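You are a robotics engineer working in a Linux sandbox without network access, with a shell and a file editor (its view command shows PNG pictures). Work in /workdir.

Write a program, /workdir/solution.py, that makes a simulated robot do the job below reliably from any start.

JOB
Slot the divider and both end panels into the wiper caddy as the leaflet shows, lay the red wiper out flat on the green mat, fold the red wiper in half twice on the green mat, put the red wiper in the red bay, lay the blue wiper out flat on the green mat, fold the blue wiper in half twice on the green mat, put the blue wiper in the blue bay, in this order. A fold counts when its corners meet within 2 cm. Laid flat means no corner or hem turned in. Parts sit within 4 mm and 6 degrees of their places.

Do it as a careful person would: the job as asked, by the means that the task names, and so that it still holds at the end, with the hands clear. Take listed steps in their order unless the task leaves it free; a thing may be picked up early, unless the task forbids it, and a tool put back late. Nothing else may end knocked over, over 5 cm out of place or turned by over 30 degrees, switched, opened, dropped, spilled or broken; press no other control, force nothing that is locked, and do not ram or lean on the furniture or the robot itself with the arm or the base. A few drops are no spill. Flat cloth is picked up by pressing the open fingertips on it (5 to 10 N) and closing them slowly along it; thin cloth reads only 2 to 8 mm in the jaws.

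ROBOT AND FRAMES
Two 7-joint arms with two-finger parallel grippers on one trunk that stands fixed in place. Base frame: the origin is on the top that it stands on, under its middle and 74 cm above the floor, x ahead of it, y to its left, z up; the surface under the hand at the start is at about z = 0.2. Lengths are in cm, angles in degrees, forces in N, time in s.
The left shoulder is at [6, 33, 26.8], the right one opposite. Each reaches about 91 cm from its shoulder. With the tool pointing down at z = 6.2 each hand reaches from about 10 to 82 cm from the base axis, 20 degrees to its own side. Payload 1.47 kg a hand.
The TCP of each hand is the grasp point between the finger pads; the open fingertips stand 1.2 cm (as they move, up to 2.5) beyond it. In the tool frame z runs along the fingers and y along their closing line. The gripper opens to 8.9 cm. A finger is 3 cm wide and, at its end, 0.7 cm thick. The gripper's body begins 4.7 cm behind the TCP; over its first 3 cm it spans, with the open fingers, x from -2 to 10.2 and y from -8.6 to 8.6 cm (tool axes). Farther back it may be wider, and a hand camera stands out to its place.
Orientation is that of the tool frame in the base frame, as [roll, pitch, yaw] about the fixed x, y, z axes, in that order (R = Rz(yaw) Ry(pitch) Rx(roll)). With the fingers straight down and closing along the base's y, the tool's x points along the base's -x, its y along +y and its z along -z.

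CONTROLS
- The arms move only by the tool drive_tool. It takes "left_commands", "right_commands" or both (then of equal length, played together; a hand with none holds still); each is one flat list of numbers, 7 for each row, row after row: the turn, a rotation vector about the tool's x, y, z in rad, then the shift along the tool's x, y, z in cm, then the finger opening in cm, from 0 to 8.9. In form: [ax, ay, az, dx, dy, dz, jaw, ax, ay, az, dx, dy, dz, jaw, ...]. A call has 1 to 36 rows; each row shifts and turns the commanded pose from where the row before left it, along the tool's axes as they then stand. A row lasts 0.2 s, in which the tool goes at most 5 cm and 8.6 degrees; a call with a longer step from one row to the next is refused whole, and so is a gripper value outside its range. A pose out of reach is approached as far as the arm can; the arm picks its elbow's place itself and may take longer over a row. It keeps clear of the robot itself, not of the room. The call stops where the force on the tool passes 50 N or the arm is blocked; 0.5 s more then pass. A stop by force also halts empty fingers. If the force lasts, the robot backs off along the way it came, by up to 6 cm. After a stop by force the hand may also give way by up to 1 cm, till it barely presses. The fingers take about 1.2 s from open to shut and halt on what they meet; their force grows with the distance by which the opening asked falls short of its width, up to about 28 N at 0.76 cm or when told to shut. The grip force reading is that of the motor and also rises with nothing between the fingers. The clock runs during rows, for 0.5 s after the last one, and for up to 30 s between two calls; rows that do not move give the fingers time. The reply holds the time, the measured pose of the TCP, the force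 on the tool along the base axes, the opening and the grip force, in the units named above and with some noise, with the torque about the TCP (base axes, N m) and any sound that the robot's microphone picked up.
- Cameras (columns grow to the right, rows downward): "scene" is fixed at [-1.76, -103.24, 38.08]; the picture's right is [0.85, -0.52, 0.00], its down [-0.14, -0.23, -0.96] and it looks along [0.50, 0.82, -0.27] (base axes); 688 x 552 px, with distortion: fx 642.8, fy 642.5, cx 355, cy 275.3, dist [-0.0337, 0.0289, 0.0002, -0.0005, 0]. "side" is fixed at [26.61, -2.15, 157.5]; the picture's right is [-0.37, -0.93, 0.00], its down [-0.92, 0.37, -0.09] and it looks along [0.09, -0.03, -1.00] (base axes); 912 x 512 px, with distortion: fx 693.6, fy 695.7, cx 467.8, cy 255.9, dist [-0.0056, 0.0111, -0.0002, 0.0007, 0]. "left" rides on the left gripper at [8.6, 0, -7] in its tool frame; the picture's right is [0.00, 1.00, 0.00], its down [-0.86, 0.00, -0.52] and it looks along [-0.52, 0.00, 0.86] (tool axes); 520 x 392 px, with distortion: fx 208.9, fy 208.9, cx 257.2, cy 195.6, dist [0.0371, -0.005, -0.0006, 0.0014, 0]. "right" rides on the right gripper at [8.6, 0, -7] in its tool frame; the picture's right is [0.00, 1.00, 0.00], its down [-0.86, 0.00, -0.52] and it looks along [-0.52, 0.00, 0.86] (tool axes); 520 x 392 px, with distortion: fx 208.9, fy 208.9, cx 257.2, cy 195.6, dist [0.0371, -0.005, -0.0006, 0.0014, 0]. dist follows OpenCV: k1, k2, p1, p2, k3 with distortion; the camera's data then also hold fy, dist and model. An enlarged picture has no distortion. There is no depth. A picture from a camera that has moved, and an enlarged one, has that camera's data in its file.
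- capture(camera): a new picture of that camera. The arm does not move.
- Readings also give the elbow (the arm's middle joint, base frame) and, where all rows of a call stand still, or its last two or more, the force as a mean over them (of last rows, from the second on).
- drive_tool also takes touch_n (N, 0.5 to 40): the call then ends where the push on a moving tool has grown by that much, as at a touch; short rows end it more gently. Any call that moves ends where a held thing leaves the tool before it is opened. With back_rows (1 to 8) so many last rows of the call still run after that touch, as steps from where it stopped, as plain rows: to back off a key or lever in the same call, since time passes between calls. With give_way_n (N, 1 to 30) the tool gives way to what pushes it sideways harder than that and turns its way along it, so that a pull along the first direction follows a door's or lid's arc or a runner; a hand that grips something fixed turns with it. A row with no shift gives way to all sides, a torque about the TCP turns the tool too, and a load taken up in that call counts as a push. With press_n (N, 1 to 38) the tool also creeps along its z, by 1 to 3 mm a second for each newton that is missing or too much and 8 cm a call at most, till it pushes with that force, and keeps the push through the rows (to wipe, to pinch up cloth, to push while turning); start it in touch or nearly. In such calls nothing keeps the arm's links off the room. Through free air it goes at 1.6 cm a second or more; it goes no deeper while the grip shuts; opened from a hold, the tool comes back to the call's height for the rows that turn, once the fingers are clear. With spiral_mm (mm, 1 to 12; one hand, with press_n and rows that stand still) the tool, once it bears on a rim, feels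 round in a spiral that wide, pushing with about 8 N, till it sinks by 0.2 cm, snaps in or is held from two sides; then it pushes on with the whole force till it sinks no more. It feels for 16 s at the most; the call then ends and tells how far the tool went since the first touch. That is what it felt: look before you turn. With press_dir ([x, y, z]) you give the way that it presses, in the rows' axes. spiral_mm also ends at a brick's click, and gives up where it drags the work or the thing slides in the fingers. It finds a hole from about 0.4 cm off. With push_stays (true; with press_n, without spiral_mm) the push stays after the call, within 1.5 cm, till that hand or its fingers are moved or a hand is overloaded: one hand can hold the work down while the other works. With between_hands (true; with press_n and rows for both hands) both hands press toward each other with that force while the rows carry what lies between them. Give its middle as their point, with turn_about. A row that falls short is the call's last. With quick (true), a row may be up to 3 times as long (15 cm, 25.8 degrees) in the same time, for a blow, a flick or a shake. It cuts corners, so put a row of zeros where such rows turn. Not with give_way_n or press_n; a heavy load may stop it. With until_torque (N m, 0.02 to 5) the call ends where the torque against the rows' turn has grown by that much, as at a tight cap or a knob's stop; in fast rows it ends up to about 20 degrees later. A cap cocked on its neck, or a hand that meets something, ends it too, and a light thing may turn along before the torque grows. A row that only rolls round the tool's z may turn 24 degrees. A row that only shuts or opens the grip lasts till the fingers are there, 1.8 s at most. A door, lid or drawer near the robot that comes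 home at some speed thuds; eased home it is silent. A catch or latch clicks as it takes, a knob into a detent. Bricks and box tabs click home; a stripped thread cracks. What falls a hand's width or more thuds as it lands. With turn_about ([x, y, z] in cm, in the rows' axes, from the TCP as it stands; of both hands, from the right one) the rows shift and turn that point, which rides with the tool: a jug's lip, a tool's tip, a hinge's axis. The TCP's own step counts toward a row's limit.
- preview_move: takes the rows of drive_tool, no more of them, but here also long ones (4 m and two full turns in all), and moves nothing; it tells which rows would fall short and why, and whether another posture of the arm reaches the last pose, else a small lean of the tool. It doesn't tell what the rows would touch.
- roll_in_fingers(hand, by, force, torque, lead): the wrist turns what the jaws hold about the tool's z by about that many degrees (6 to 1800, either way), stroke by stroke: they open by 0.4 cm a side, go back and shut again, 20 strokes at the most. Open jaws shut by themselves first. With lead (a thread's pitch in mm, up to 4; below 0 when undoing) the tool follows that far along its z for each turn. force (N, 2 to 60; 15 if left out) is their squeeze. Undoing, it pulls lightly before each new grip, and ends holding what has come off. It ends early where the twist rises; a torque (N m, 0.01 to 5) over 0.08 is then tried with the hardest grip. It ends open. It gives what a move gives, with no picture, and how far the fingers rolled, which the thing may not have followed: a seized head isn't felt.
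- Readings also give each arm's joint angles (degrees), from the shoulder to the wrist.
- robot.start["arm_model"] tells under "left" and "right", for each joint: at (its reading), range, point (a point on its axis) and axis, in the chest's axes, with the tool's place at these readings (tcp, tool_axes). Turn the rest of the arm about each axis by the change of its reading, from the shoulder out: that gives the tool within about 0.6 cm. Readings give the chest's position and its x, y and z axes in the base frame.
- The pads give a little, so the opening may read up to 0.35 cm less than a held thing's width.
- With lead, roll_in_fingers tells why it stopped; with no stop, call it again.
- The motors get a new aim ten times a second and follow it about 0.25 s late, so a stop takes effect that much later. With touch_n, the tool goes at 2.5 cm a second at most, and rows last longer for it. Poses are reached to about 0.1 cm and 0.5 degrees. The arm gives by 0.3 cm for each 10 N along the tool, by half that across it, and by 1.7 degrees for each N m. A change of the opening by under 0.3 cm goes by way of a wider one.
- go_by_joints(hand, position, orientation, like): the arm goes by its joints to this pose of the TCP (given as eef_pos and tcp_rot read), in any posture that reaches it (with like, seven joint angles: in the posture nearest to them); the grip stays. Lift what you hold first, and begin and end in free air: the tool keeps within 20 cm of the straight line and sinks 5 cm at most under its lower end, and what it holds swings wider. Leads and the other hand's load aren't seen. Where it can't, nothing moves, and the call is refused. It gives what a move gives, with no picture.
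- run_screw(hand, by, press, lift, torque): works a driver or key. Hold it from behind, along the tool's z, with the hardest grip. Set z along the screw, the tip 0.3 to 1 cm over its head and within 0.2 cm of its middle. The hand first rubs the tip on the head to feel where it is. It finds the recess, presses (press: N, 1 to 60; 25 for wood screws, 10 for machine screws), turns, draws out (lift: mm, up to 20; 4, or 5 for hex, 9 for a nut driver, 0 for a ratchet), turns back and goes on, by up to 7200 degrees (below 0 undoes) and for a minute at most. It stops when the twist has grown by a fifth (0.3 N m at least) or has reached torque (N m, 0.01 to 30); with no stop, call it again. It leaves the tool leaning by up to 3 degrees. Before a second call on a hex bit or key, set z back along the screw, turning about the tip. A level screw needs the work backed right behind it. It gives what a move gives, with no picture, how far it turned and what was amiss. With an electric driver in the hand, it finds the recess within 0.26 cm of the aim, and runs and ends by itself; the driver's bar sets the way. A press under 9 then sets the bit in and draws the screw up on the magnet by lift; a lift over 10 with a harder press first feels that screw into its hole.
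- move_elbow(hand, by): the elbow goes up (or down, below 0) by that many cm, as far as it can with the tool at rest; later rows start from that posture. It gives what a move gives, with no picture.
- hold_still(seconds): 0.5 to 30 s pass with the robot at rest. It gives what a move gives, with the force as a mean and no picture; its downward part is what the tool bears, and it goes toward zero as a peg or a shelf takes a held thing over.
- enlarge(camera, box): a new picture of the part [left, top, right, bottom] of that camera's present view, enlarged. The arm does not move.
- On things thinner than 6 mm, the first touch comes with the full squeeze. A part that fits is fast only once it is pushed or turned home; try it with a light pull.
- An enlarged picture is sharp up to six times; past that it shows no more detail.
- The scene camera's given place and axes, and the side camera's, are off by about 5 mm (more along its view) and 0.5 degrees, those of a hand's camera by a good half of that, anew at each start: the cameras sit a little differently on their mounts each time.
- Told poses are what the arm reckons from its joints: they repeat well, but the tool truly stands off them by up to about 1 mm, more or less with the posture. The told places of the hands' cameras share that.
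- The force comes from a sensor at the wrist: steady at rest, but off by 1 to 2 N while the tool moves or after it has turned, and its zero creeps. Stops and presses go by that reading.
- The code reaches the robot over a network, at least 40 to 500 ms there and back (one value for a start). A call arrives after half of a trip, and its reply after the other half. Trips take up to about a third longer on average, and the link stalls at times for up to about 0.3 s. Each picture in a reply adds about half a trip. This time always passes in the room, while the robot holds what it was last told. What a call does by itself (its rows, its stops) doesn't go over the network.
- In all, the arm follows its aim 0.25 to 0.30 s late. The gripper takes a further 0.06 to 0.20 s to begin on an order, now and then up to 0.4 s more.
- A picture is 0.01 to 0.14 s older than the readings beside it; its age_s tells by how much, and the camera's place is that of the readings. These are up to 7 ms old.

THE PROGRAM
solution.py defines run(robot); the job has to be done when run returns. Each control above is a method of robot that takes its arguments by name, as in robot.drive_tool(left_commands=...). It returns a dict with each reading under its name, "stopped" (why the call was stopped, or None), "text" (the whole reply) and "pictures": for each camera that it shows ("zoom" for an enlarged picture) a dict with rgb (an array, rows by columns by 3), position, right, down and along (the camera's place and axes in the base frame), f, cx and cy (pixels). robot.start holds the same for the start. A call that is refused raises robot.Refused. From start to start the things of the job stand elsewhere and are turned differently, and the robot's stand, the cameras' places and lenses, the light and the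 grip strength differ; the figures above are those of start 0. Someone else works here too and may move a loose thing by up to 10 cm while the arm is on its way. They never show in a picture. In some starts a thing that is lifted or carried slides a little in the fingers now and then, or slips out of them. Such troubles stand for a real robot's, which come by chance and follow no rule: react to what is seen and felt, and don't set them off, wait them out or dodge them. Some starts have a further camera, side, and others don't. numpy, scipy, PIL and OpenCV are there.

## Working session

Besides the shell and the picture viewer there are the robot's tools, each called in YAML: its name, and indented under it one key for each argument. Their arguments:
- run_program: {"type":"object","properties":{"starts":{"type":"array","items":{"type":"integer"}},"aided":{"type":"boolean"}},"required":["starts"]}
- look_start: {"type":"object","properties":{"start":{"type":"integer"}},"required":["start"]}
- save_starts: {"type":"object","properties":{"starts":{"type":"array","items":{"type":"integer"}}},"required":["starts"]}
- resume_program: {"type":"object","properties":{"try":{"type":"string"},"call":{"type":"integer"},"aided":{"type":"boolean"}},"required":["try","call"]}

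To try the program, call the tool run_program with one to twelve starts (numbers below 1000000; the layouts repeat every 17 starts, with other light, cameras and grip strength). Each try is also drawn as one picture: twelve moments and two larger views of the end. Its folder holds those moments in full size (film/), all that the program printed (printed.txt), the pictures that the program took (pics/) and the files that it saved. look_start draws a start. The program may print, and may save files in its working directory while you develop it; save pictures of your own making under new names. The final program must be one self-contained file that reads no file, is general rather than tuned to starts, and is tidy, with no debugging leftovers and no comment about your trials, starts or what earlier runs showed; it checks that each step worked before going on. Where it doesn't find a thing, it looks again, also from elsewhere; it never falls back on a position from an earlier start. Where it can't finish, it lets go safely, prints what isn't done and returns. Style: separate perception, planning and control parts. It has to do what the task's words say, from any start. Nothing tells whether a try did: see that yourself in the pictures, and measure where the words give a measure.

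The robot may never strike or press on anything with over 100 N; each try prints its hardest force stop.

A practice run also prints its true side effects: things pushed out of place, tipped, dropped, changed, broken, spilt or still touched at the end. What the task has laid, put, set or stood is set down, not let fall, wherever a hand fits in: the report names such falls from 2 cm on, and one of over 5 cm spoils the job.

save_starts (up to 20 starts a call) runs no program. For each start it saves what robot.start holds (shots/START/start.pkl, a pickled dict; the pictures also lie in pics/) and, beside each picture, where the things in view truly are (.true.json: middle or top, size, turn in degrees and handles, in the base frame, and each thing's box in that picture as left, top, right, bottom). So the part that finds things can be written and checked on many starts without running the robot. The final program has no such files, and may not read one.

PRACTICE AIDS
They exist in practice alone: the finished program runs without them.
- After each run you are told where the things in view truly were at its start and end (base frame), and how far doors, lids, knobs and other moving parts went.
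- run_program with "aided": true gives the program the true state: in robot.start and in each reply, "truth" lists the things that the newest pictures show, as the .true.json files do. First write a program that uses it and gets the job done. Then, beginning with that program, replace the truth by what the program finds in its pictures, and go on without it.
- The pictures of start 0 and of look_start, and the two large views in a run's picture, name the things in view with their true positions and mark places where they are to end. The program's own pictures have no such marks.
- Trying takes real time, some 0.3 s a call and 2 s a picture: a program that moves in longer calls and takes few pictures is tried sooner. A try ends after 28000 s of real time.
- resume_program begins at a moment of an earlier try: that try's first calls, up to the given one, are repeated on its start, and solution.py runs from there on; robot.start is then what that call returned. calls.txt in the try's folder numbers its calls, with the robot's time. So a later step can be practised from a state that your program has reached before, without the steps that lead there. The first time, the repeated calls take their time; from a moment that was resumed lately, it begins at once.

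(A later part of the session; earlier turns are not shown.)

run_program:
  starts: [0,1,2,3,4,5,6,7,9,12,14,16]
  aided: true

```text
start 0: the program ran to its end; ended at 345 s after 200 calls; force stops 0; side effects: wiper red is still touched; picture: runs/028_start0/film.png
truly, at the start (base frame, cm): caddy end panel middle [24.2, -4.3, 4.5], turned -141.0 degrees; caddy divider middle [24.1, -22.2, 2.7], turned 8.0 degrees; caddy end panel middle [41.3, -18.9, 4.5], turned -111.0 degrees; red wiper middle [25.8, 26.7, 1.8], its own corners [[33.6, 17.7, 0.1], [29.2, 27.1, 0.1], [24.3, 36.8, 0.1], [23.5, 18.6, 0.6]], 24% lying open; green mat top [47.3, -19.0, 0.2], turned 90.0 degrees; red bay top [32.6, -41.0, 0.6], turned 90.0 degrees; blue wiper middle [53.6, 26.9, 1.7], its own corners [[60.3, 21.1, 0.1], [55.9, 27.6, 0.1], [44.2, 37.1, 0.1], [54.5, 22.0, 2.5]], 24% lying open; blue bay top [50.4, -41.0, 0.6], turned 90.0 degrees; wiper caddy leaflet middle [61.0, -8.4, 13.5], turned -91.0 degrees; wiper caddy middle [41.5, -41.0, 3.0], turned -90.0 degrees
truly, at the end (base frame, cm): caddy end panel middle [23.7, -40.9, 4.9], turned -90.0 degrees; caddy divider middle [41.5, -41.0, 3.1], turned 90.0 degrees; caddy end panel middle [59.4, -41.0, 4.9], turned -90.0 degrees; red wiper middle [35.6, -0.6, 0.4], its own corners [[49.0, -14.4, 0.5], [48.6, 11.8, 0.3], [21.9, 13.0, 0.3], [21.7, -14.0, 0.3]], 99% lying open; green mat top [47.3, -19.0, 0.2], turned 90.0 degrees; red bay top [32.6, -41.0, 0.6], turned 90.0 degrees; blue wiper middle [53.6, 26.9, 1.7], its own corners [[60.3, 21.1, 0.1], [55.9, 27.6, 0.1], [44.2, 37.1, 0.1], [54.5, 22.0, 2.5]], 24% lying open; blue bay top [50.4, -41.0, 0.6], turned 90.0 degrees; wiper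 caddy middle [41.5, -41.0, 3.0], turned -90.0 degrees; wiper caddy leaflet middle [61.6, -8.4, 13.5], turned -89.0 degrees

start 1: the program ran to its end; ended at 510 s after 258 calls; force stops 0; side effects: wiper red is still touched; picture: runs/028_start1/film.png
truly, at the start (base frame, cm): caddy end panel middle [24.4, 17.2, 4.5], turned -65.0 degrees; caddy divider middle [33.5, 17.5, 2.7], turned -90.0 degrees; caddy end panel middle [39.8, 21.9, 4.5], turned -101.0 degrees; red wiper middle [26.6, 66.8, 1.5], its own corners [[33.6, 58.0, 0.1], [30.1, 69.7, 0.1], [23.1, 75.2, 0.1], [26.1, 56.8, 0.1]], 31% lying open; green mat top [47.2, 16.0, 0.2], turned 90.0 degrees; red bay top [32.6, -6.0, 0.6], turned 90.0 degrees; blue wiper middle [57.4, 59.4, 1.3], its own corners [[60.5, 51.7, 0.1], [59.1, 59.2, 0.1], [51.5, 72.2, 0.1], [64.9, 64.2, 0.3]], 29% lying open; blue bay top [50.4, -6.0, 0.6], turned 90.0 degrees; wiper caddy middle [41.5, -6.0, 3.0], turned -90.0 degrees; wiper caddy leaflet middle [61.2, 27.1, 13.5], turned -86.0 degrees; red hose plug middle [32.2, -23.6, 0.8], turned 0.0 degrees; red hose plug middle [24.2, -23.6, 0.8], turned 0.0 degrees; blue hose plug middle [36.2, -29.1, 0.8], turned 0.0 degrees
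truly, at the end (base frame, cm): caddy end panel middle [23.7, -5.9, 4.9], turned -90.0 degrees; caddy divider middle [41.6, -6.0, 3.1], turned -90.0 degrees; caddy end panel middle [59.3, -6.1, 4.9], turned 90.0 degrees; red wiper middle [32.8, 26.7, 0.4], its own corners [[22.5, 11.9, 2.0], [48.4, 15.2, 0.3], [43.9, 42.7, 0.3], [16.9, 37.8, 0.3]], 99% lying open; green mat top [47.2, 16.0, 0.2], turned 90.0 degrees; red bay top [32.6, -6.0, 0.6], turned 90.0 degrees; blue wiper middle [57.4, 59.4, 1.3], its own corners [[60.5, 51.7, 0.1], [59.1, 59.2, 0.1], [51.5, 72.2, 0.1], [64.9, 64.2, 0.3]], 29% lying open; blue bay top [50.4, -6.0, 0.6], turned 90.0 degrees; wiper caddy middle [41.5, -6.0, 3.0], turned -90.0 degrees; red hose plug middle [24.2, -23.6, 0.8], turned 0.0 degrees; red hose plug middle [32.2, -23.6, 0.8], turned 0.0 degrees; wiper caddy leaflet middle [61.2, 27.1, 13.5], turned -86.0 degrees; blue hose plug middle [28.2, -29.1, 0.8], turned 0.0 degrees; blue hose plug middle [36.2, -29.1, 0.8], turned 0.0 degrees

start 2: the program ran to its end; ended at 696 s after 374 calls; force stops 2, the hardest at 64 N; side effects: none; picture: runs/028_start2/film.png
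truly, at the start (base frame, cm): caddy end panel middle [22.1, 10.6, 4.5], turned -141.0 degrees; caddy divider middle [33.1, 14.1, 2.7], turned -89.0 degrees; caddy end panel middle [42.9, 12.2, 4.5], turned 126.0 degrees; red wiper middle [24.7, 58.3, 1.9], its own corners [[26.5, 47.4, 0.1], [28.6, 57.8, 0.1], [28.3, 65.0, 0.1], [19.0, 51.0, 1.1]], 22% lying open; green mat top [47.3, 6.0, 0.2], turned 90.0 degrees; red bay top [32.6, -16.0, 0.6], turned 90.0 degrees; blue wiper middle [48.6, 58.7, 1.7], its own corners [[55.7, 53.1, 0.1], [51.6, 59.7, 0.1], [41.6, 69.6, 0.1], [43.7, 51.8, 0.1]], 27% lying open; blue bay top [50.4, -16.0, 0.6], turned 90.0 degrees; wiper caddy leaflet middle [61.6, 16.7, 13.5], turned -88.0 degrees; wiper caddy middle [41.5, -16.0, 3.0], turned -90.0 degrees
truly, at the end (base frame, cm): caddy end panel middle [23.7, -16.0, 4.9], turned -90.0 degrees; caddy divider middle [41.6, -16.0, 3.1], turned -90.0 degrees; caddy end panel middle [59.3, -16.0, 4.9], turned 90.0 degrees; red wiper middle [28.0, 16.4, 0.6], its own corners [[40.1, 1.9, 0.5], [17.2, 4.7, 0.1], [15.3, 27.4, 0.1], [40.6, 25.4, 0.3]], 79% lying open; green mat top [47.3, 6.0, 0.2], turned 90.0 degrees; red bay top [32.6, -16.0, 0.6], turned 90.0 degrees; blue wiper middle [48.6, 58.7, 1.7], its own corners [[55.7, 53.1, 0.1], [51.6, 59.7, 0.1], [41.6, 69.6, 0.1], [43.7, 51.8, 0.1]], 27% lying open; blue bay top [50.4, -16.0, 0.6], turned 90.0 degrees; yellow hose plug middle [40.2, -45.6, 0.8], turned 0.0 degrees; wiper caddy leaflet middle [61.6, 16.7, 13.5], turned -88.0 degrees; blue hose plug middle [36.2, -39.1, 0.8], turned 0.0 degrees; blue hose plug middle [28.2, -39.1, 0.8], turned 0.0 degrees; red hose plug middle [32.2, -33.6, 0.8], turned 0.0 degrees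; red hose plug middle [24.2, -33.6, 0.8], turned 0.0 degrees; wiper caddy middle [41.5, -16.0, 3.0], turned -90.0 degrees

start 3: the program ran to its end; ended at 488 s after 269 calls; force stops 2, the hardest at 50 N; side effects: wiper red is still touched; picture: runs/028_start3/film.png
truly, at the start (base frame, cm): caddy end panel middle [14.8, -17.3, 4.3], turned -69.0 degrees; caddy divider middle [32.6, -12.7, 2.7], turned -108.0 degrees; caddy end panel middle [46.4, -9.1, 4.5], turned -79.0 degrees; red wiper middle [24.8, 32.2, 1.8], its own corners [[31.3, 23.4, 0.1], [29.3, 35.7, 0.1], [24.4, 39.7, 0.5], [21.5, 26.3, 0.1]], 22% lying open; green mat top [47.3, -14.0, 0.2], turned 90.0 degrees; red bay top [32.6, -36.0, 0.6], turned 90.0 degrees; blue wiper middle [49.8, 26.6, 2.3], its own corners [[55.6, 20.0, 0.1], [50.6, 27.8, 0.1], [39.9, 36.8, 0.4], [52.4, 22.9, 4.0]], 19% lying open; blue bay top [50.4, -36.0, 0.6], turned 90.0 degrees; wiper caddy leaflet middle [63.1, -2.0, 13.5], turned -89.0 degrees; wiper caddy middle [41.5, -36.0, 3.0], turned -90.0 degrees
truly, at the end (base frame, cm): caddy end panel middle [23.7, -36.1, 4.9], turned -90.0 degrees; caddy divider middle [41.5, -36.0, 3.1], turned -90.0 degrees; caddy end panel middle [59.2, -35.9, 4.9], turned -90.0 degrees; red wiper middle [36.1, -0.7, 0.4], its own corners [[49.7, -14.7, 0.3], [49.6, 12.8, 0.4], [23.2, 12.5, 1.6], [22.1, -13.9, 0.3]], 97% lying open; green mat top [47.3, -14.0, 0.2], turned 90.0 degrees; red bay top [32.6, -36.0, 0.6], turned 90.0 degrees; blue wiper middle [49.8, 26.6, 2.3], its own corners [[55.6, 20.0, 0.1], [50.6, 27.8, 0.1], [39.9, 36.8, 0.4], [52.4, 22.9, 4.0]], 19% lying open; blue bay top [50.4, -36.0, 0.6], turned 90.0 degrees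; wiper caddy middle [41.5, -36.0, 3.0], turned -90.0 degrees; wiper caddy leaflet middle [63.1, -2.0, 13.5], turned -89.0 degrees; red hose plug middle [24.2, -53.6, 0.8], turned 0.0 degrees; red hose plug middle [32.2, -53.6, 0.8], turned 0.0 degrees

start 4: the program ran to its end; ended at 652 s after 351 calls; force stops 1, the hardest at 68 N; side effects: wiper red is still touched; picture: runs/028_start4/film.png
truly, at the start (base frame, cm): caddy end panel middle [33.7, 2.2, 4.5], turned -95.0 degrees; caddy divider middle [26.9, -6.1, 2.7], turned -80.0 degrees; caddy end panel middle [41.9, -5.1, 4.5], turned -85.0 degrees; red wiper middle [25.4, 42.4, 2.4], its own corners [[29.9, 32.9, 0.1], [28.5, 42.2, 0.1], [25.5, 51.0, 0.1], [27.3, 38.0, 2.9]], 16% lying open; green mat top [42.3, -9.0, 0.2], turned 90.0 degrees; red bay top [27.6, -31.0, 0.6], turned 90.0 degrees; blue wiper middle [49.2, 39.0, 1.7], its own corners [[57.4, 37.2, 0.1], [50.4, 41.9, 0.1], [40.3, 47.1, 0.1], [49.8, 33.3, 3.4]], 21% lying open; blue bay top [45.4, -31.0, 0.6], turned 90.0 degrees; wiper caddy leaflet middle [56.9, 1.8, 13.5], turned -94.0 degrees; wiper caddy middle [36.5, -31.0, 3.0], turned -90.0 degrees
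truly, at the end (base frame, cm): caddy end panel middle [18.6, -30.9, 4.9], turned -90.0 degrees; caddy divider middle [36.5, -31.0, 3.1], turned -90.0 degrees; caddy end panel middle [54.2, -31.0, 4.9], turned -90.0 degrees; red wiper middle [29.7, 1.3, 0.4], its own corners [[16.3, -12.7, 0.3], [16.4, 13.0, 1.2], [42.7, 15.6, 0.3], [43.7, -11.7, 0.3]], 96% lying open; green mat top [42.3, -9.0, 0.2], turned 90.0 degrees; red bay top [27.6, -31.0, 0.6], turned 90.0 degrees; blue wiper middle [49.2, 39.0, 1.7], its own corners [[57.4, 37.2, 0.1], [50.4, 41.9, 0.1], [40.3, 47.1, 0.1], [49.8, 33.3, 3.4]], 21% lying open; blue bay top [45.4, -31.0, 0.6], turned 90.0 degrees; wiper caddy middle [36.5, -31.0, 3.0], turned -90.0 degrees; red hose plug middle [19.2, -48.6, 0.8], turned 0.0 degrees; red hose plug middle [27.2, -48.6, 0.8], turned 0.0 degrees; wiper caddy leaflet middle [58.1, 1.5, 13.5], turned -90.0 degrees; blue hose plug middle [23.2, -54.1, 0.8], turned 0.0 degrees

start 5: the program ran to its end; ended at 694 s after 347 calls; force stops 0; side effects: none; picture: runs/028_start5/film.png
truly, at the start (base frame, cm): caddy end panel middle [28.5, -9.9, 4.5], turned 96.0 degrees; caddy divider middle [46.7, -6.4, 2.7], turned 87.0 degrees; caddy end panel middle [38.1, -8.2, 4.5], turned -63.0 degrees; red wiper middle [25.2, 35.0, 2.0], its own corners [[29.1, 24.6, 0.5], [30.3, 35.7, 0.1], [27.5, 42.6, 0.1], [19.1, 31.7, 1.4]], 20% lying open; green mat top [47.3, -9.0, 0.2], turned 90.0 degrees; red bay top [32.6, -31.0, 0.6], turned 90.0 degrees; blue wiper middle [47.9, 37.7, 1.7], its own corners [[53.6, 32.9, 0.1], [49.3, 39.5, 0.1], [41.7, 49.3, 0.1], [40.0, 30.9, 0.1]], 27% lying open; blue bay top [50.4, -31.0, 0.6], turned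 90.0 degrees; wiper caddy leaflet middle [62.7, 1.3, 13.5], turned -88.0 degrees; wiper caddy middle [41.5, -31.0, 3.0], turned -90.0 degrees
truly, at the end (base frame, cm): caddy end panel middle [23.7, -31.1, 4.9], turned 90.0 degrees; caddy divider middle [41.5, -30.9, 3.1], turned 90.0 degrees; caddy end panel middle [59.4, -30.9, 4.9], turned -90.0 degrees; red wiper middle [30.3, 1.7, 0.5], its own corners [[20.4, 12.8, 1.1], [21.2, -11.5, 0.3], [43.1, -11.9, 0.3], [43.0, 15.2, 0.7]], 81% lying open; green mat top [47.3, -9.0, 0.2], turned 90.0 degrees; red bay top [32.6, -31.0, 0.6], turned 90.0 degrees; blue wiper middle [47.9, 37.7, 1.7], its own corners [[53.6, 32.9, 0.1], [49.3, 39.5, 0.1], [41.7, 49.3, 0.1], [40.0, 30.9, 0.1]], 27% lying open; blue bay top [50.4, -31.0, 0.6], turned 90.0 degrees; wiper caddy leaflet middle [62.7, 1.3, 13.5], turned -88.0 degrees; wiper caddy middle [41.5, -31.0, 3.0], turned -90.0 degrees

start 6: the program ran to its end; ended at 684 s after 396 calls; force stops 2, the hardest at 51 N; side effects: none; picture: runs/028_start6/film.png
truly, at the start (base frame, cm): caddy end panel middle [9.3, 13.3, 4.4], turned 1.0 degrees; caddy divider middle [26.6, 11.4, 2.7], turned -62.0 degrees; caddy end panel middle [39.5, 19.4, 4.5], turned -97.0 degrees; red wiper middle [19.0, 59.4, 1.9], its own corners [[20.7, 49.0, 0.1], [24.4, 58.6, 0.1], [22.7, 67.1, 0.5], [15.8, 51.3, 0.4]], 21% lying open; green mat top [42.3, 11.0, 0.2], turned 90.0 degrees; red bay top [27.6, -11.0, 0.6], turned 90.0 degrees; blue wiper middle [46.6, 60.1, 1.7], its own corners [[51.1, 51.1, 0.1], [48.9, 59.4, 0.1], [42.0, 73.2, 0.1], [52.5, 61.0, 0.1]], 24% lying open; blue bay top [45.4, -11.0, 0.6], turned 90.0 degrees; wiper caddy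 leaflet middle [57.0, 21.9, 13.5], turned -87.0 degrees; wiper caddy middle [36.5, -11.0, 3.0], turned -90.0 degrees
truly, at the end (base frame, cm): caddy end panel middle [18.6, -10.9, 4.9], turned -90.0 degrees; caddy divider middle [36.4, -11.0, 3.1], turned -90.0 degrees; caddy end panel middle [54.3, -11.0, 4.9], turned -90.0 degrees; red wiper middle [31.8, 21.0, 1.0], its own corners [[29.4, 8.2, 1.7], [29.4, 33.7, 2.3], [31.2, 34.2, 0.3], [33.4, 8.3, 0.3]], 24% lying open; green mat top [42.3, 11.0, 0.2], turned 90.0 degrees; red bay top [27.6, -11.0, 0.6], turned 90.0 degrees; blue wiper middle [46.6, 60.1, 1.7], its own corners [[51.1, 51.1, 0.1], [48.9, 59.4, 0.1], [42.0, 73.2, 0.1], [52.5, 61.0, 0.1]], 24% lying open; yellow hose plug middle [35.2, -40.6, 0.8], turned 0.0 degrees; wiper caddy leaflet middle [57.0, 21.9, 13.5], turned -87.0 degrees; blue hose plug middle [31.2, -34.1, 0.8], turned 0.0 degrees; blue hose plug middle [23.2, -34.1, 0.8], turned 0.0 degrees; red hose plug middle [19.2, -28.6, 0.8], turned 0.0 degrees

start 7: the program ran to its end; ended at 624 s after 342 calls; force stops 2, the hardest at 58 N; side effects: none; picture: runs/028_start7/film.png
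truly, at the start (base frame, cm): caddy end panel middle [21.6, -24.5, 4.5], turned -87.0 degrees; caddy divider middle [27.4, -26.2, 2.7], turned -86.0 degrees; caddy end panel middle [38.3, -22.3, 4.5], turned -103.0 degrees; red wiper middle [19.4, 16.5, 1.8], its own corners [[25.9, 7.4, 0.1], [23.4, 17.1, 0.2], [16.8, 25.7, 0.1], [17.6, 7.4, 0.9]], 25% lying open; green mat top [42.3, -29.0, 0.2], turned 90.0 degrees; red bay top [27.6, -51.0, 0.6], turned 90.0 degrees; blue wiper middle [47.9, 16.2, 1.6], its own corners [[55.1, 9.0, 0.1], [49.9, 16.0, 0.1], [42.8, 28.9, 0.1], [40.2, 9.3, 0.1]], 30% lying open; blue bay top [45.4, -51.0, 0.6], turned 90.0 degrees; wiper caddy leaflet middle [58.4, -18.0, 13.5], turned -90.0 degrees; wiper caddy middle [36.5, -51.0, 3.0], turned -90.0 degrees; red hose plug middle [27.2, -68.6, 0.8], turned 0.0 degrees; blue hose plug middle [31.2, -74.1, 0.8], turned 0.0 degrees
truly, at the end (base frame, cm): caddy end panel middle [18.7, -51.1, 4.9], turned -90.0 degrees; caddy divider middle [36.5, -51.1, 3.1], turned -90.0 degrees; caddy end panel middle [54.3, -51.0, 4.9], turned -90.0 degrees; red wiper middle [22.7, -13.2, 0.7], its own corners [[17.0, -1.8, 0.8], [15.3, 0.4, 0.1], [16.2, -26.1, 0.3], [20.4, -28.2, 0.3]], 51% lying open; green mat top [42.3, -29.0, 0.2], turned 90.0 degrees; red bay top [27.6, -51.0, 0.6], turned 90.0 degrees; blue wiper middle [47.9, 16.2, 1.6], its own corners [[55.1, 9.0, 0.1], [49.9, 16.0, 0.1], [42.8, 28.9, 0.1], [40.2, 9.3, 0.1]], 30% lying open; blue bay top [45.4, -51.0, 0.6], turned 90.0 degrees; wiper caddy leaflet middle [58.4, -18.0, 13.5], turned -90.0 degrees

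start 9: the program ran to its end; ended at 780 s after 361 calls; force stops 1, the hardest at 50 N; side effects: none; picture: runs/028_start9/film.png
truly, at the start (base frame, cm): caddy end panel middle [17.9, -23.1, 4.5], turned -80.0 degrees; caddy divider middle [26.9, -29.4, 2.7], turned 110.0 degrees; caddy end panel middle [40.8, -19.0, 4.5], turned 63.0 degrees; red wiper middle [24.9, 21.8, 2.3], its own corners [[30.1, 11.8, 0.1], [27.6, 23.7, 0.1], [23.3, 30.2, 0.1], [25.2, 15.1, 0.7]], 18% lying open; green mat top [42.3, -29.0, 0.2], turned 90.0 degrees; red bay top [27.6, -51.0, 0.6], turned 90.0 degrees; blue wiper middle [50.1, 14.7, 1.7], its own corners [[58.5, 10.4, 0.1], [52.7, 15.8, 0.1], [41.5, 24.7, 0.1], [47.6, 6.4, 0.1]], 29% lying open; blue bay top [45.4, -51.0, 0.6], turned 90.0 degrees; wiper caddy leaflet middle [58.4, -18.0, 13.5], turned -90.0 degrees; wiper caddy middle [36.5, -51.0, 3.0], turned -90.0 degrees; red hose plug middle [27.2, -68.6, 0.8], turned 0.0 degrees; blue hose plug middle [31.2, -74.1, 0.8], turned 0.0 degrees
truly, at the end (base frame, cm): caddy end panel middle [18.7, -50.9, 4.9], turned 90.0 degrees; caddy divider middle [36.6, -51.1, 3.1], turned 90.0 degrees; caddy end panel middle [54.4, -51.0, 4.9], turned -90.0 degrees; red wiper middle [35.4, -12.6, 0.5], its own corners [[21.7, 0.1, 0.7], [23.8, -26.9, 1.0], [45.6, -25.3, 1.1], [42.6, -0.1, 2.4]], 80% lying open; green mat top [42.3, -29.0, 0.2], turned 90.0 degrees; red bay top [27.6, -51.0, 0.6], turned 90.0 degrees; blue wiper middle [50.1, 14.7, 1.7], its own corners [[58.5, 10.4, 0.1], [52.7, 15.8, 0.1], [41.5, 24.7, 0.1], [47.6, 6.4, 0.1]], 29% lying open; blue bay top [45.4, -51.0, 0.6], turned 90.0 degrees; wiper caddy middle [36.5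, -51.0, 3.0], turned -90.0 degrees; red hose plug middle [27.2, -68.6, 0.8], turned 0.0 degrees; red hose plug middle [19.2, -68.6, 0.8], turned 0.0 degrees; wiper caddy leaflet middle [59.4, -18.1, 13.5], turned -87.0 degrees; blue hose plug middle [31.2, -74.1, 0.8], turned 0.0 degrees; blue hose plug middle [23.2, -74.1, 0.8], turned 0.0 degrees; yellow hose plug middle [35.2, -80.6, 0.8], turned 0.0 degrees

start 12: the program ran to its end; ended at 607 s after 326 calls; force stops 0; side effects: wiper red is still touched; picture: runs/028_start12/film.png
truly, at the start (base frame, cm): caddy end panel middle [30.2, 3.1, 4.5], turned 78.0 degrees; caddy divider middle [10.2, -6.7, 2.5], turned 75.0 degrees; caddy end panel middle [42.8, 2.0, 4.5], turned -108.0 degrees; red wiper middle [27.8, 40.0, 2.0], its own corners [[32.9, 30.8, 0.1], [32.4, 41.0, 0.1], [27.8, 48.3, 0.1], [28.5, 31.5, 1.0]], 19% lying open; green mat top [47.3, -4.0, 0.2], turned 90.0 degrees; red bay top [32.6, -26.0, 0.6], turned 90.0 degrees; blue wiper middle [55.4, 47.7, 1.6], its own corners [[62.7, 41.0, 0.1], [55.3, 46.1, 0.1], [50.8, 57.8, 0.1], [58.5, 55.6, 0.1]], 26% lying open; blue bay top [50.4, -26.0, 0.6], turned 90.0 degrees; wiper caddy leaflet middle [62.8, 7.1, 13.5], turned -87.0 degrees; wiper caddy middle [41.5, -26.0, 3.0], turned -90.0 degrees
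truly, at the end (base frame, cm): caddy end panel middle [23.7, -25.9, 4.9], turned 90.0 degrees; caddy divider middle [41.5, -26.1, 3.1], turned 90.0 degrees; caddy end panel middle [59.2, -26.0, 4.9], turned 90.0 degrees; red wiper middle [28.9, 6.7, 0.5], its own corners [[21.2, 20.9, 0.3], [19.9, -6.6, 0.1], [25.1, -7.2, 0.5], [25.4, 20.3, 1.2]], 56% lying open; green mat top [47.3, -4.0, 0.2], turned 90.0 degrees; red bay top [32.6, -26.0, 0.6], turned 90.0 degrees; blue wiper middle [55.4, 47.7, 1.6], its own corners [[62.7, 41.0, 0.1], [55.3, 46.1, 0.1], [50.8, 57.8, 0.1], [58.5, 55.6, 0.1]], 26% lying open; blue bay top [50.4, -26.0, 0.6], turned 90.0 degrees; wiper caddy leaflet middle [62.8, 7.1, 13.5], turned -87.0 degrees

start 14: the program ran to its end; ended at 398 s after 268 calls; force stops 1, the hardest at 50 N; side effects: none; picture: runs/028_start14/film.png
truly, at the start (base frame, cm): caddy end panel middle [20.4, -16.2, 4.4], turned 27.0 degrees; caddy divider middle [34.5, -25.3, 2.7], turned 81.0 degrees; caddy end panel middle [48.0, -15.7, 4.5], turned -100.0 degrees; red wiper middle [25.6, 23.3, 1.8], its own corners [[32.1, 13.6, 0.1], [29.0, 25.7, 0.1], [23.1, 33.1, 0.1], [23.0, 14.1, 1.4]], 23% lying open; green mat top [47.3, -24.0, 0.2], turned 90.0 degrees; red bay top [32.6, -46.0, 0.6], turned 90.0 degrees; blue wiper middle [56.1, 22.1, 1.6], its own corners [[63.5, 14.5, 0.2], [58.9, 21.6, 0.1], [49.2, 33.8, 0.1], [56.0, 18.0, 2.8]], 25% lying open; blue bay top [50.4, -46.0, 0.6], turned 90.0 degrees; wiper caddy middle [41.5, -46.0, 3.0], turned -90.0 degrees; wiper caddy leaflet middle [63.5, -12.3, 13.5], turned -91.0 degrees
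truly, at the end (base frame, cm): caddy end panel middle [20.3, -42.5, 3.6], turned -87.0 degrees; caddy divider middle [41.6, -45.9, 3.1], turned 90.0 degrees; caddy end panel middle [59.4, -46.0, 4.9], turned -90.0 degrees; red wiper middle [25.6, 23.3, 1.8], its own corners [[32.1, 13.6, 0.1], [29.0, 25.7, 0.1], [23.1, 33.1, 0.1], [23.0, 14.1, 1.4]], 23% lying open; green mat top [47.3, -24.0, 0.2], turned 90.0 degrees; red bay top [32.6, -46.0, 0.6], turned 90.0 degrees; blue wiper middle [56.1, 22.1, 1.6], its own corners [[63.5, 14.5, 0.2], [58.9, 21.6, 0.1], [49.2, 33.8, 0.1], [56.0, 18.0, 2.8]], 25% lying open; blue bay top [50.4, -46.0, 0.6], turned 90.0 degrees; wiper caddy middle [41.5, -46.0, 3.0], turned -90.0 degrees; red hose plug middle [32.2, -63.6, 0.8], turned 0.0 degrees; red hose plug middle [24.2, -63.6, 0.8], turned 0.0 degrees; wiper caddy leaflet middle [63.7, -12.3, 13.5], turned -91.0 degrees; yellow hose plug middle [40.2, -75.6, 0.8], turned 0.0 degrees

start 16: the program ran to its end; ended at 632 s after 329 calls; force stops 0; side effects: none; picture: runs/028_start16/film.png
truly, at the start (base frame, cm): caddy end panel middle [25.4, -15.9, 4.5], turned -90.0 degrees; caddy divider middle [38.7, -3.8, 2.7], turned -78.0 degrees; caddy end panel middle [40.1, -21.2, 4.5], turned -1.0 degrees; red wiper middle [28.6, 33.9, 2.2], its own corners [[34.9, 24.5, 0.1], [30.6, 37.2, 0.1], [25.6, 42.6, 0.1], [31.2, 30.5, 2.5]], 17% lying open; green mat top [47.3, -14.0, 0.2], turned 90.0 degrees; red bay top [32.6, -36.0, 0.6], turned 90.0 degrees; blue wiper middle [52.1, 36.6, 1.7], its own corners [[55.4, 28.7, 0.1], [54.0, 36.6, 0.1], [46.5, 48.7, 0.7], [59.0, 40.0, 3.0]], 26% lying open; blue bay top [50.4, -36.0, 0.6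], turned 90.0 degrees; wiper caddy leaflet middle [63.4, -3.0, 13.5], turned -90.0 degrees; wiper caddy middle [41.5, -36.0, 3.0], turned -90.0 degrees
truly, at the end (base frame, cm): caddy end panel middle [23.7, -36.1, 4.9], turned -90.0 degrees; caddy divider middle [41.6, -35.9, 3.1], turned -90.0 degrees; caddy end panel middle [59.4, -35.9, 4.9], turned -90.0 degrees; red wiper middle [40.8, -0.3, 0.4], its own corners [[50.1, -14.0, 0.6], [50.0, 13.4, 1.3], [28.0, 13.1, 0.3], [28.4, -13.9, 0.3]], 80% lying open; green mat top [47.3, -14.0, 0.2], turned 90.0 degrees; red bay top [32.6, -36.0, 0.6], turned 90.0 degrees; blue wiper middle [52.1, 36.6, 1.7], its own corners [[55.4, 28.7, 0.1], [54.0, 36.6, 0.1], [46.5, 48.7, 0.7], [59.0, 40.0, 3.0]], 26% lying open; blue bay top [50.4, -36.0, 0.6], turned 90.0 degrees; wiper caddy leaflet middle [63.4, -3.0, 13.5], turned -90.0 degrees
```

```bash
cd /workdir; cat tools/lg.sh; for s in 0 1; do echo == $s; cut -c1-230 runs/028_start$s/log.txt; done
```

```text
# lg.sh prefix width [grep pattern]
for d in $(ls -d /workdir/runs/$1* | sort -V); do echo "== $(basename $d)"; grep -E "${3:-.}" $d/log.txt | cut -c1-${2:-200}; done; date
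== 0
   0.0 DESCENT {}
  23.5   survey [41.55, -40.93] 0.13 {'left': [0.13, 0.18, -0.16, 0.04, 0.26, 0.22], 'right': [-0.02, 0.28, -0.18, 0.16, -0.01, -0.07]}
  23.5 > insert divider 0.0
  32.8   look_over_mat [21.2, 13.7] 0.1 room 14.9 spot [36.2, -1.5] [('end panel', 0.68, [41.2, -18.7]), ('end panel', 0.67, [24.4, -4.3]), ('divider', 0.62, [24.2, -22.1]), ('divider', 0.36, [22.5, 6.2])]
  38.2   plan_transfer right (0, 0, 0.0) pick [24.2, -22.1, 4.7, -172.6] place [41.5, -40.9, 4.1, -89.9]
  42.1   inspect #8 right 0.58 err [0.11, 0.06] 0.9 yaw -173
  65.5    descent 0.01 [[-1.1, -0.6, 2.3], [-5.0, 8.0, -4.0]]
  65.5   slot_panel True 0.01
  71.0   is_seated #9 True score 0.62 off [-0.1, -0.0] 0.3 caddy [41.54, -40.92] 0.1 TRUE ([41.5, -41.0, 3.0], -90.0) ([41.5, -41.0, 3.1], 90.0, 0)
  71.0 > insert end panel 17.8
  71.0   plan_transfer right (180, 0, 0.0) pick [41.2, -18.7, 6.7, -290.8] place [59.3, -40.9, 6.1, -269.9]
  74.2   inspect #10 right 0.58 err [-0.06, -0.09] 0.1 yaw -291
 100.0    descent -0.05 [[0.0, 0.1, -1.8], [-1.0, 0.0, 0.0]]
 100.0   slot_panel True -0.05
 105.8   is_seated #11 True score 0.57 off [-0.02, 0.05] -0.1 caddy [41.56, -40.94] -0.0 TRUE ([41.5, -41.0, 3.0], -90.0) ([59.4, -41.0, 4.9], -90.0, 0)
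 105.8 > insert end panel -17.8
 105.8   plan_transfer right (180, 0, 0.0) pick [24.4, -4.3, 6.7, -140.3] place [23.8, -40.9, 6.1, -90.0]
 110.2   inspect #12 right 0.57 err [-0.1, -0.12] 0.2 yaw -140
 133.4    descent -0.14 [[0.0, -0.1, -1.8], [2.0, 0.0, 0.0]]
 133.4   slot_panel True -0.14
 138.6   is_seated #13 True score 0.60 off [0.02, 0.05] 0.2 caddy [41.53, -40.88] 0.1 TRUE ([41.5, -41.0, 3.0], -90.0) ([23.7, -40.9, 4.9], -90.0, 0)
 146.8   look_over_mat [21.2, 13.8] 0.1 room 15.2 spot [36.4, -1.4] []
 146.8 VARIANT red 0.0 V1 (-13.0, 23.0)
 146.8 > flatten red 12
 152.3   see_wiper #17 l cover 0.237 dent 3.9 size [9.1, 16.1] short 12.7 open False flat False mat False whole True
         TRUE [[33.6, 17.7, 0.1], [29.2, 27.1, 0.1], [24.3, 36.8, 0.1], [23.5, 18.6, 0.6]] open 0.24 top 4.9 sides [10.4, 10.9, 18.2, 10.2] max 21.2
 152.3 > draw_out red
 166.5   empty_handed level False press 9.5 rows 1 :: l ok 0.32 w 4.4 lop [(0.63, 8.6, 2.78)];
 184.9   see_wiper #19 l cover 0.357 dent 8.5 size [5.6, 29.6] short 11.6 open False flat False mat True whole True
         TRUE [[34.8, -23.0, 0.3], [34.9, -7.6, 0.3], [36.5, 9.1, 0.6], [28.7, -0.4, 0.3]] open 0.37 top 3.6 sides [15.4, 16.8, 12.3, 23.4] max 32.1
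 184.9   plan_spread [36.5, 9.2] [34.4, -23.7] off 0.1 0.8 ang 87 94 hem False turn -4 lean 8 land -17.3 end 8.0 w [4.4, 4.4] yaws [187.2, -195.1]
 184.9 > spread red
 208.2   empty_handed level True press 9.5 rows 9 :: l ok 0.19 w 4.4 lop [(0.23, 8.9, 2.69), (-0.26, 9.0, 2.69), (-0.07, 9.2, 2.69)]; r ok 0.35 w 4.4 lop [(-1.09, 8.1, 2.84), (-0.68, 7.5, 2.79), (0.07, 9.6, 2.74)];
 215.7   tauten 1.6 gap 29.7
 231.3   see_wiper #21 l cover 0.396 dent 11.3 size [4.6, 32.0] short 11.9 open False flat False mat True whole True
         TRUE [[42.7, -23.7, 0.4], [35.2, -11.5, 1.3], [43.9, 8.4, 0.3], [32.8, -7.6, 0.3]] open 0.4 top 3.2 sides [14.3, 21.7, 19.5, 18.9] max 32.1
 231.3       unworkable [('r', 0, 'T', [35.7, -7.2, 2.9, 37.1]), ('r', 1, 'T', [35.7, -7.2, 7.0, 37.1])]
 231.3   plan_spread [43.7, 8.4] [32.4, -5.9] off 0.2 1.8 ang 100 135 hem True turn -38 lean 0.0 land 14.0 end -15.0 w [4.2, 4.2] yaws [238.2, -142.9]
 231.3 > spread red
 249.1   empty_handed level False press 9.5 rows 9 :: l ok 0.24 w 4.2 lop [(0.58, 9.6, 2.73)]; r ok 0.24 w 4.2 lop [(0.17, 12.8, 2.73)];
 255.2   tauten -0.3 gap 15.3
 272.1   see_wiper #23 r cover 0.683 dent 3.0 size [24.0, 21.5] short 5.2 open False flat False mat False whole True
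         TRUE [[43.6, -16.9, 0.6], [41.3, 5.7, 0.3], [18.8, 7.9, 0.1], [19.0, -11.3, 0.3]] open 0.69 top 3.3 sides [22.7, 22.6, 19.2, 25.2] max 35.1
 272.1   plan_spread [43.7, -17.0] [42.1, 6.2] off 0.1 0.9 ang 96 118 hem True turn 6 lean 8 land -17.3 end 12.7 w [4.2, 4.2] yaws [275.5, -282.8]
 272.1 > spread red
 293.0   empty_handed level True press 7.0 rows 1 :: l ok 0.27 w 4.2 lop [(0.81, 5.6, 2.73), (-0.74, 7.3, 2.76), (0.94, 5.0, 2.73), (-0.6, 7.5, 2.74)]; r ok 0.27 w 4.2 lop [(0.32, 7.5, 2.73), (0.72, 7.0, 2.73), (-0.79, 6.0, 2.74),
 299.7   tauten 1.0 gap 21.0
 315.7   see_wiper #25 l cover 0.869 dent 1.2 size [24.3, 27.6] short 1.9 open True flat False mat True whole True
         TRUE [[51.2, -13.6, 0.5], [50.6, 11.6, 0.3], [27.5, 14.0, 0.6], [27.1, -13.2, 0.3]] open 0.86 top 2.9 sides [25.2, 23.2, 27.2, 24.1] max 36.4
 315.7 > slide_sheet red -5.783961605431442
 333.4   see_wiper #27 r cover 0.992 dent 0.9 size [27.2, 27.2] short 0.5 open True flat True mat True whole True
         TRUE [[49.0, -14.4, 0.5], [48.6, 11.8, 0.3], [21.9, 13.0, 0.5], [21.6, -14.0, 0.3]] open 0.99 top 1.5 sides [26.2, 26.7, 27.0, 27.4] max 38.5
 333.4 > fold_once red
 343.3       ! stopped in row 2 (right hand): the arm was blocked; the commanded pose is now the measured one
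 344.8   TROUBLE in fold_once stopped in row 2 (right hand): the arm was blocked; the commanded pose is now the measured one
 344.8 Traceback (most recent call last):
  File "solution.py", line 1817, in run
    try: experiment(job)
         ~~~~~~~~~~^^^^^
  File "solution.py", line 1887, in experiment
    STATE['fold'] = 1; job.fold_once(colour, sheet); o = job.see_wiper(colour); peek('fold1', lift(o.middle, 0))
                       ~~~~~~~~~~~~~^^^^^^^^^^^^^^^
  File "solution.py", line 1752, in g
    try: r = f(self, *a, **k)
             ~^^^^^^^^^^^^^^^
  File "solution.py", line 1677, in fold_once
    return self.fold(colour, options, WIPER, STRIP, SKEW)
           ~~~~~~~~~^^^^^^^^^^^^^^^^^^^^^^^^^^^^^^^^^^^^^
  File "solution.py", line 1659, in fold
    self.take_end(hold)
    ~~~~~~~~~~~~~^^^^^^
  File "solution.py", line 1840, in take_end
    if STATE['fold'] == 1: return _take(self, hold)
                                  ~~~~~^^^^^^^^^^^^
  File "solution.py", line 1671, in take_end
    self.rig.pinch(hold.grips(), hold.outward(hold.frame))
    ~~~~~~~~~~~~~~^^^^^^^^^^^^^^^^^^^^^^^^^^^^^^^^^^^^^^^^
  File "solution.py", line 1866, in pinch
    return _pinch(s, *a)
  File "solution.py", line 1264, in pinch
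    self.touch_down({hand: moved(p, -deeper * outward[hand], jaw=p[6] + wider) for hand, p in grips.items()}, PRESS, LEVEL)
    ~~~~~~~~~~~~~~~^^^^^^^^^^^^^^^^^^^^^^^^^^^^^^^^^^^^^^^^^^^^^^^^^^^^^^^^^^^^^^^^^^^^^^^^^^^^^^^^^^^^^^^^^^^^^^^^^^^^^^^^
  File "solution.py", line 1793, in touch_down
    STATE['lop'] = {}; STATE['w'] = {h: p[6] for h, p in grips.items()}; return _td(s, grips, *a, **k)
                                                                                ~~~^^^^^^^^^^^^^^^^^^^
  File "solution.py", line 1258, in touch_down
    self.move({hand: rolled(self.at[hand], leaning(-unit(load), angle * (norm(load) > 0.6)))
    ~~~~~~~~~^^^^^^^^^^^^^^^^^^^^^^^^^^^^^^^^^^^^^^^^^^^^^^^^^^^^^^^^^^^^^^^^^^^^^^^^^^^^^^^
               for hand, load in loads.items()}, rows=2, press_n=force)
               ^^^^^^^^^^^^^^^^^^^^^^^^^^^^^^^^^^^^^^^^^^^^^^^^^^^^^^^^
  File "solution.py", line 1855, in _move
    r = _mv(s, paths, *a, **k)
  File "solution.py", line 1151, in move
    raise Trouble(stopped or "a pose was out of reach")
<run_path>.Trouble: stopped in row 2 (right hand): the arm was blocked; the commanded pose is now the measured one

 344.8 end; real 1279
== 1
   0.0 DESCENT {'give_way_n': 2.0}
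  35.6   survey [41.52, -5.92] 0.00 {'left': [0.06, -0.15, 0.4, -0.08, 0.19, 0.19], 'right': [0.28, 0.29, 0.19, -0.12, 0.33, -0.04]}
  35.6 > insert divider 0.0
  46.0   look_over_mat [21.3, 48.6] 0.0 room 14.6 spot [35.9, 25.9] [('end panel', 0.66, [39.7, 22.0]), ('divider', 0.65, [33.3, 17.6]), ('end panel', 0.64, [24.5, 17.2]), ('divider', 0.38, [22.1, 67.6]), ('end panel', 0.36, [26.6
  46.0   plan_transfer None
  46.0 > clear_round
  46.0   plan_transfer left (0, 0, 0.0) pick [39.7, 22.0, 6.7, 258.8] place [38.3, 39.4, 6.7, 180.0]
  51.0   inspect #8 left 0.63 err [-0.02, -0.25] -0.1 yaw 259
  79.2   is_seated #9 False score 0.12 off [-0.22, -0.07] 0.0 caddy [41.56, -5.95] 0.0 TRUE ([41.5, -6.0, 3.0], -90.0) ([33.5, 17.5, 2.7], -90.0, 0)
  79.2 > insert divider 0.0
  94.8   look_over_mat [21.4, 48.5] 0.0 room 14.5 spot [35.9, 25.8] [('end panel', 0.68, [38.3, 39.4]), ('divider', 0.67, [33.3, 17.6]), ('end panel', 0.64, [24.4, 17.2]), ('divider', 0.38, [22.1, 68.1]), ('end panel', 0.36, [26.6
  99.2   plan_transfer right (180, 0, 0.0) pick [33.3, 17.6, 4.7, -89.9] place [41.6, -6.0, 4.1, -90.0]
 105.4   inspect #12 right 0.61 err [-0.09, -0.12] 0.2 yaw -90
 129.9    descent -0.23 [[-1.0, -0.9, 0.4], [15.0, 5.0, 8.0]]
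 129.9   slot_panel True -0.23
 136.9   is_seated #13 True score 0.58 off [0.04, -0.0] -0.2 caddy [41.5, -5.96] 0.1 TRUE ([41.5, -6.0, 3.0], -90.0) ([41.6, -6.0, 3.1], -90.0, 0)
 136.9 > insert end panel 17.8
 140.5   plan_transfer left (180, 0, 0.0) pick [38.3, 39.4, 6.7, 179.9] place [59.3, -5.9, 6.1, 90.1]
 144.1   inspect #14 left 0.64 err [0.12, 0.03] -0.4 yaw 180
 167.6    descent -0.22 [[-0.4, 1.9, -1.1], [2.0, -1.0, -3.0]]
 167.6   slot_panel True -0.22
 173.9   is_seated #15 True score 0.57 off [-0.07, -0.11] 0.2 caddy [41.52, -5.9] -0.1 TRUE ([41.5, -6.0, 3.0], -90.0) ([59.3, -6.1, 4.9], 90.0, 0)
 173.9 > insert end panel -17.8
 178.5   plan_transfer right (180, 0, 0.0) pick [24.4, 17.2, 6.7, -65.5] place [23.7, -5.9, 6.1, -90.1]
 178.5       preview: right hand would fall short: row 3, 4 (row 3: the arm would meet the other arm; short by 2.3 cm and 1.0 degrees; no clea
 184.4   inspect #16 right 0.57 err [0.02, -0.06] 0.4 yaw -65
 205.7    descent 0.09 [[0.0, -0.4, -1.8], [4.0, -7.0, 2.0]]
 205.7   slot_panel True 0.09
 212.6   is_seated #17 True score 0.61 off [-0.02, 0.04] -0.2 caddy [41.53, -5.88] 0.1 TRUE ([41.5, -6.0, 3.0], -90.0) ([23.7, -5.9, 4.9], -90.0, 0)
 222.5   look_over_mat [21.3, 48.8] 0.1 room 14.6 spot [35.9, 25.9] [('divider', 0.37, [22.3, 68.1]), ('divider', 0.34, [22.5, 41.3]), ('end panel', 0.3, [26.7, 63.2])]
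 222.5 VARIANT red 1.5 V2 (-13.0, 23.0)
 222.5 > flatten red 12
 233.1   see_wiper #21 l cover 0.310 dent 5.0 size [13.6, 13.5] short 12.2 open False flat False mat False whole True
         TRUE [[33.6, 58.0, 0.1], [30.1, 69.7, 0.1], [23.1, 75.2, 0.1], [26.1, 56.8, 0.1]] open 0.31 top 6.7 sides [12.2, 8.9, 18.6, 7.6] max 20.2
 233.1 > draw_out red
 252.9   empty_handed level True press 7.0 rows 9 :: l ok 0.25 w 4.4 lop [(-0.9, 7.1, 2.6), (0.13, 8.5, 2.6)];
 273.2   see_wiper #23 l cover 0.439 dent 4.5 size [7.0, 30.2] short 11.6 open False flat False mat True whole True
         TRUE [[36.1, 13.3, 0.3], [39.6, 33.9, 0.3], [35.6, 45.4, 0.3], [32.1, 33.3, 0.3]] open 0.45 top 3.2 sides [20.9, 12.2, 12.6, 20.4] max 32.1
 273.2   plan_spread [35.6, 45.2] [33.6, 11.2] off 0.2 3.3 ang 87 100 hem False turn -2 lean 8 land -17.9 end 8.0 w [4.4, 4.4] yaws [179.8, -195.8]
 273.2 > spread red
 296.9   empty_handed level True press 9.5 rows 9 :: l ok 0.12 w 4.4 lop [(0.66, 12.1, 2.73), (-0.78, 8.5, 2.73), (0.15, 11.1, 2.74)]; r ok 0.53 w 4.4 lop [(-0.93, 6.5, 2.69), (0.68, 10.3, 2.69), (-0.55, 8.5, 2.68)];
 305.6   tauten 1.7 gap 31.3
 321.9   see_wiper #25 r cover 0.421 dent 9.3 size [6.7, 30.6] short 11.7 open False flat False mat True whole True
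         TRUE [[44.7, 10.1, 0.3], [43.1, 29.4, 0.3], [47.2, 41.8, 0.3], [32.6, 24.7, 0.9]] open 0.43 top 3.2 sides [19.4, 13.1, 22.5, 19.0] max 31.8
 321.9       unworkable [('l', 0, 'LR', [47.9, 38.6, 2.9, 217.9]), ('l', 1, 'LR', [47.9, 38.6, 7.0, 217.9])]
 321.9       unworkable [('l', 0, 'LR', [47.9, 38.6, 2.9, 217.9]), ('l', 1, 'LR', [47.9, 38.6, 7.0, 217.9])]
 321.9       unworkable [('l', 0, 'LR', [47.9, 38.6, 2.9, 37.9]), ('r', 2, 'T', [35.7, 19.6, 18.0, 64.4])]
 321.9       unworkable [('l', 0, 'LR', [47.9, 38.6, 2.9, 37.9])]
 321.9       unworkable [('l', 0, 'LR', [47.9, 38.6, 2.9, 217.9]), ('l', 1, 'LR', [47.9, 38.6, 7.0, 217.9])]
 321.9       unworkable [('l', 0, 'LR', [47.9, 38.6, 2.9, 217.9]), ('l', 1, 'LR', [47.9, 38.6, 7.0, 217.9])]
 321.9       unworkable [('l', 0, 'LR', [47.9, 38.6, 2.9, 37.9]), ('r', 2, 'T', [35.7, 19.6, 18.0, 64.4])]
 321.9       unworkable [('l', 0, 'LR', [47.9, 38.6, 2.9, 37.9])]
 321.9       unworkable [('l', 0, 'LR', [47.9, 38.6, 2.9, 217.9]), ('l', 1, 'LR', [47.9, 38.6, 7.0, 217.9])]
 321.9       unworkable [('l', 0, 'LR', [47.9, 38.6, 2.9, 217.9]), ('l', 1, 'LR', [47.9, 38.6, 7.0, 217.9])]
 321.9       unworkable [('l', 0, 'LR', [47.9, 38.6, 2.9, 37.9]), ('r', 2, 'T', [35.7, 19.6, 18.0, 64.4])]
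 321.9       unworkable [('l', 0, 'LR', [47.9, 38.6, 2.9, 37.9])]
 321.9       unworkable [('l', 0, 'LR', [47.9, 38.6, 2.9, 217.9]), ('l', 1, 'LR', [47.9, 38.6, 7.0, 217.9])]
 321.9       unworkable [('l', 0, 'LR', [47.9, 38.6, 2.9, 217.9]), ('l', 1, 'LR', [47.9, 38.6, 7.0, 217.9])]
 321.9       unworkable [('l', 0, 'LR', [47.9, 38.6, 2.9, 37.9]), ('r', 2, 'T', [35.7, 19.6, 18.0, 64.4])]
 321.9       unworkable [('l', 0, 'LR', [47.9, 38.6, 2.9, 37.9])]
 321.9   plan_spread [47.5, 42.1] [32.5, 24.8] off 0.4 0.1 ang 88 98 NONE
 321.9       unworkable [('r', 10, 'R', [20.3, 13.9, 3.4, -272.5])]
 321.9   plan_spread [32.5, 24.8] [40.0, 10.4] off 0.1 4.7 ang 98 117 hem True turn 28 lean 0.0 land 13.4 end -15.6 w [4.2, 4.4] yaws [306.3, -64.8]
 321.9 > spread red
 338.9   empty_handed level False press 7.0 rows 1 :: l ok 0.28 w 4.2 lop [(-0.14, 5.2, 2.78)]; r ok 0.25 w 4.4 lop [(-0.44, 7.1, 2.76)];
 345.6   tauten -0.2 gap 15.1
 363.6   see_wiper #27 r cover 0.793 dent 1.6 size [24.9, 22.9] short 3.7 open False flat False mat False whole True
         TRUE [[21.1, 15.0, 0.3], [41.8, 13.8, 0.3], [41.3, 37.8, 0.3], [15.1, 35.2, 0.3]] open 0.79 top 3.1 sides [20.7, 24.0, 26.3, 21.1] max 34.2
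 363.6   plan_spread [41.9, 13.8] [41.3, 38.0] off 0.1 0.2 ang 91 95 hem True turn 1 lean 8 land -17.9 end 10.6 w [4.2, 4.2] yaws [279.6, -267.4]
 363.6 > spread red
 387.5   empty_handed level True press 9.5 rows 9 :: l ok 0.25 w 4.2 lop [(-0.44, 10.5, 2.74)]; r ok 0.25 w 4.2 lop [(0.26, 11.6, 2.76)];
 395.7   tauten 1.9 gap 24.5
 414.4   see_wiper #29 l cover 0.861 dent 1.0 size [23.8, 28.3] short 2.1 open True flat False mat True whole True
         TRUE [[25.1, 12.3, 0.3], [48.5, 12.6, 0.3], [48.6, 39.6, 0.3], [25.2, 39.4, 0.5]] open 0.84 top 3.0 sides [23.4, 27.0, 23.4, 27.1] max 36.0
 414.4 > slide_sheet red -6.22935216342397
 437.0   see_wiper #32 r cover 1.005 dent 0.5 size [27.4, 27.3] short 0.2 open True flat True mat False whole True
         TRUE [[19.8, 12.1, 0.3], [47.4, 12.6, 0.3], [46.7, 40.1, 0.3], [19.2, 39.2, 0.3]] open 1.0 top 1.1 sides [27.6, 27.5, 27.5, 27.1] max 38.8
 437.0 > slide_sheet red 2.7543060200700467
 458.4   see_wiper #34 r cover 1.009 dent 0.3 size [27.6, 27.5] short 0.2 open True flat True mat True whole True
         TRUE [[22.2, 11.5, 0.4], [49.8, 12.7, 0.3], [48.9, 40.1, 0.3], [21.3, 39.2, 0.5]] open 1.0 top 0.8 sides [27.6, 27.4, 27.6, 27.7] max 39.1
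 458.4 > fold_once red
 458.4       unworkable [('r', 0, 'R', [22.2, 13.4, 2.9, -268.1]), ('r', 10, 'R', [27.8, 13.9, 3.4, -269.9])]
 480.5   empty_handed level False press 7.0 rows 9 :: l MISS 0.00 w 4.2 lop [(0.93, 6.2, 3.06)]; r ok 0.19 w 4.2 lop [(0.48, 8.3, 2.71)];
 494.9   empty_handed level False press 7.0 rows 9 :: l MISS 0.00 w 3.6 lop [(0.54, 7.0, 2.99)];
 508.3   empty_handed level False press 7.0 rows 9 :: l MISS 0.00 w 5.6 lop [(0.36, 5.7, 2.93)];
 509.8   TROUBLE in fold_once the pinch missed the cloth
 509.8 Traceback (most recent call last):
  File "solution.py", line 1817, in run
    try: experiment(job)
         ~~~~~~~~~~^^^^^
  File "solution.py", line 1887, in experiment
    STATE['fold'] = 1; job.fold_once(colour, sheet); o = job.see_wiper(colour); peek('fold1', lift(o.middle, 0))
                       ~~~~~~~~~~~~~^^^^^^^^^^^^^^^
  File "solution.py", line 1752, in g
    try: r = f(self, *a, **k)
             ~^^^^^^^^^^^^^^^
  File "solution.py", line 1677, in fold_once
    return self.fold(colour, options, WIPER, STRIP, SKEW)
           ~~~~~~~~~^^^^^^^^^^^^^^^^^^^^^^^^^^^^^^^^^^^^^
  File "solution.py", line 1659, in fold
    self.take_end(hold)
    ~~~~~~~~~~~~~^^^^^^
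  File "solution.py", line 1840, in take_end
    if STATE['fold'] == 1: return _take(self, hold)
                                  ~~~~~^^^^^^^^^^^^
  File "solution.py", line 1671, in take_end
    self.rig.pinch(hold.grips(), hold.outward(hold.frame))
    ~~~~~~~~~~~~~~^^^^^^^^^^^^^^^^^^^^^^^^^^^^^^^^^^^^^^^^
  File "solution.py", line 1866, in pinch
    return _pinch(s, *a)
  File "solution.py", line 1270, in pinch
    raise Trouble("the pinch missed the cloth")
<run_path>.Trouble: the pinch missed the cloth

 509.8 end; real 1641
```

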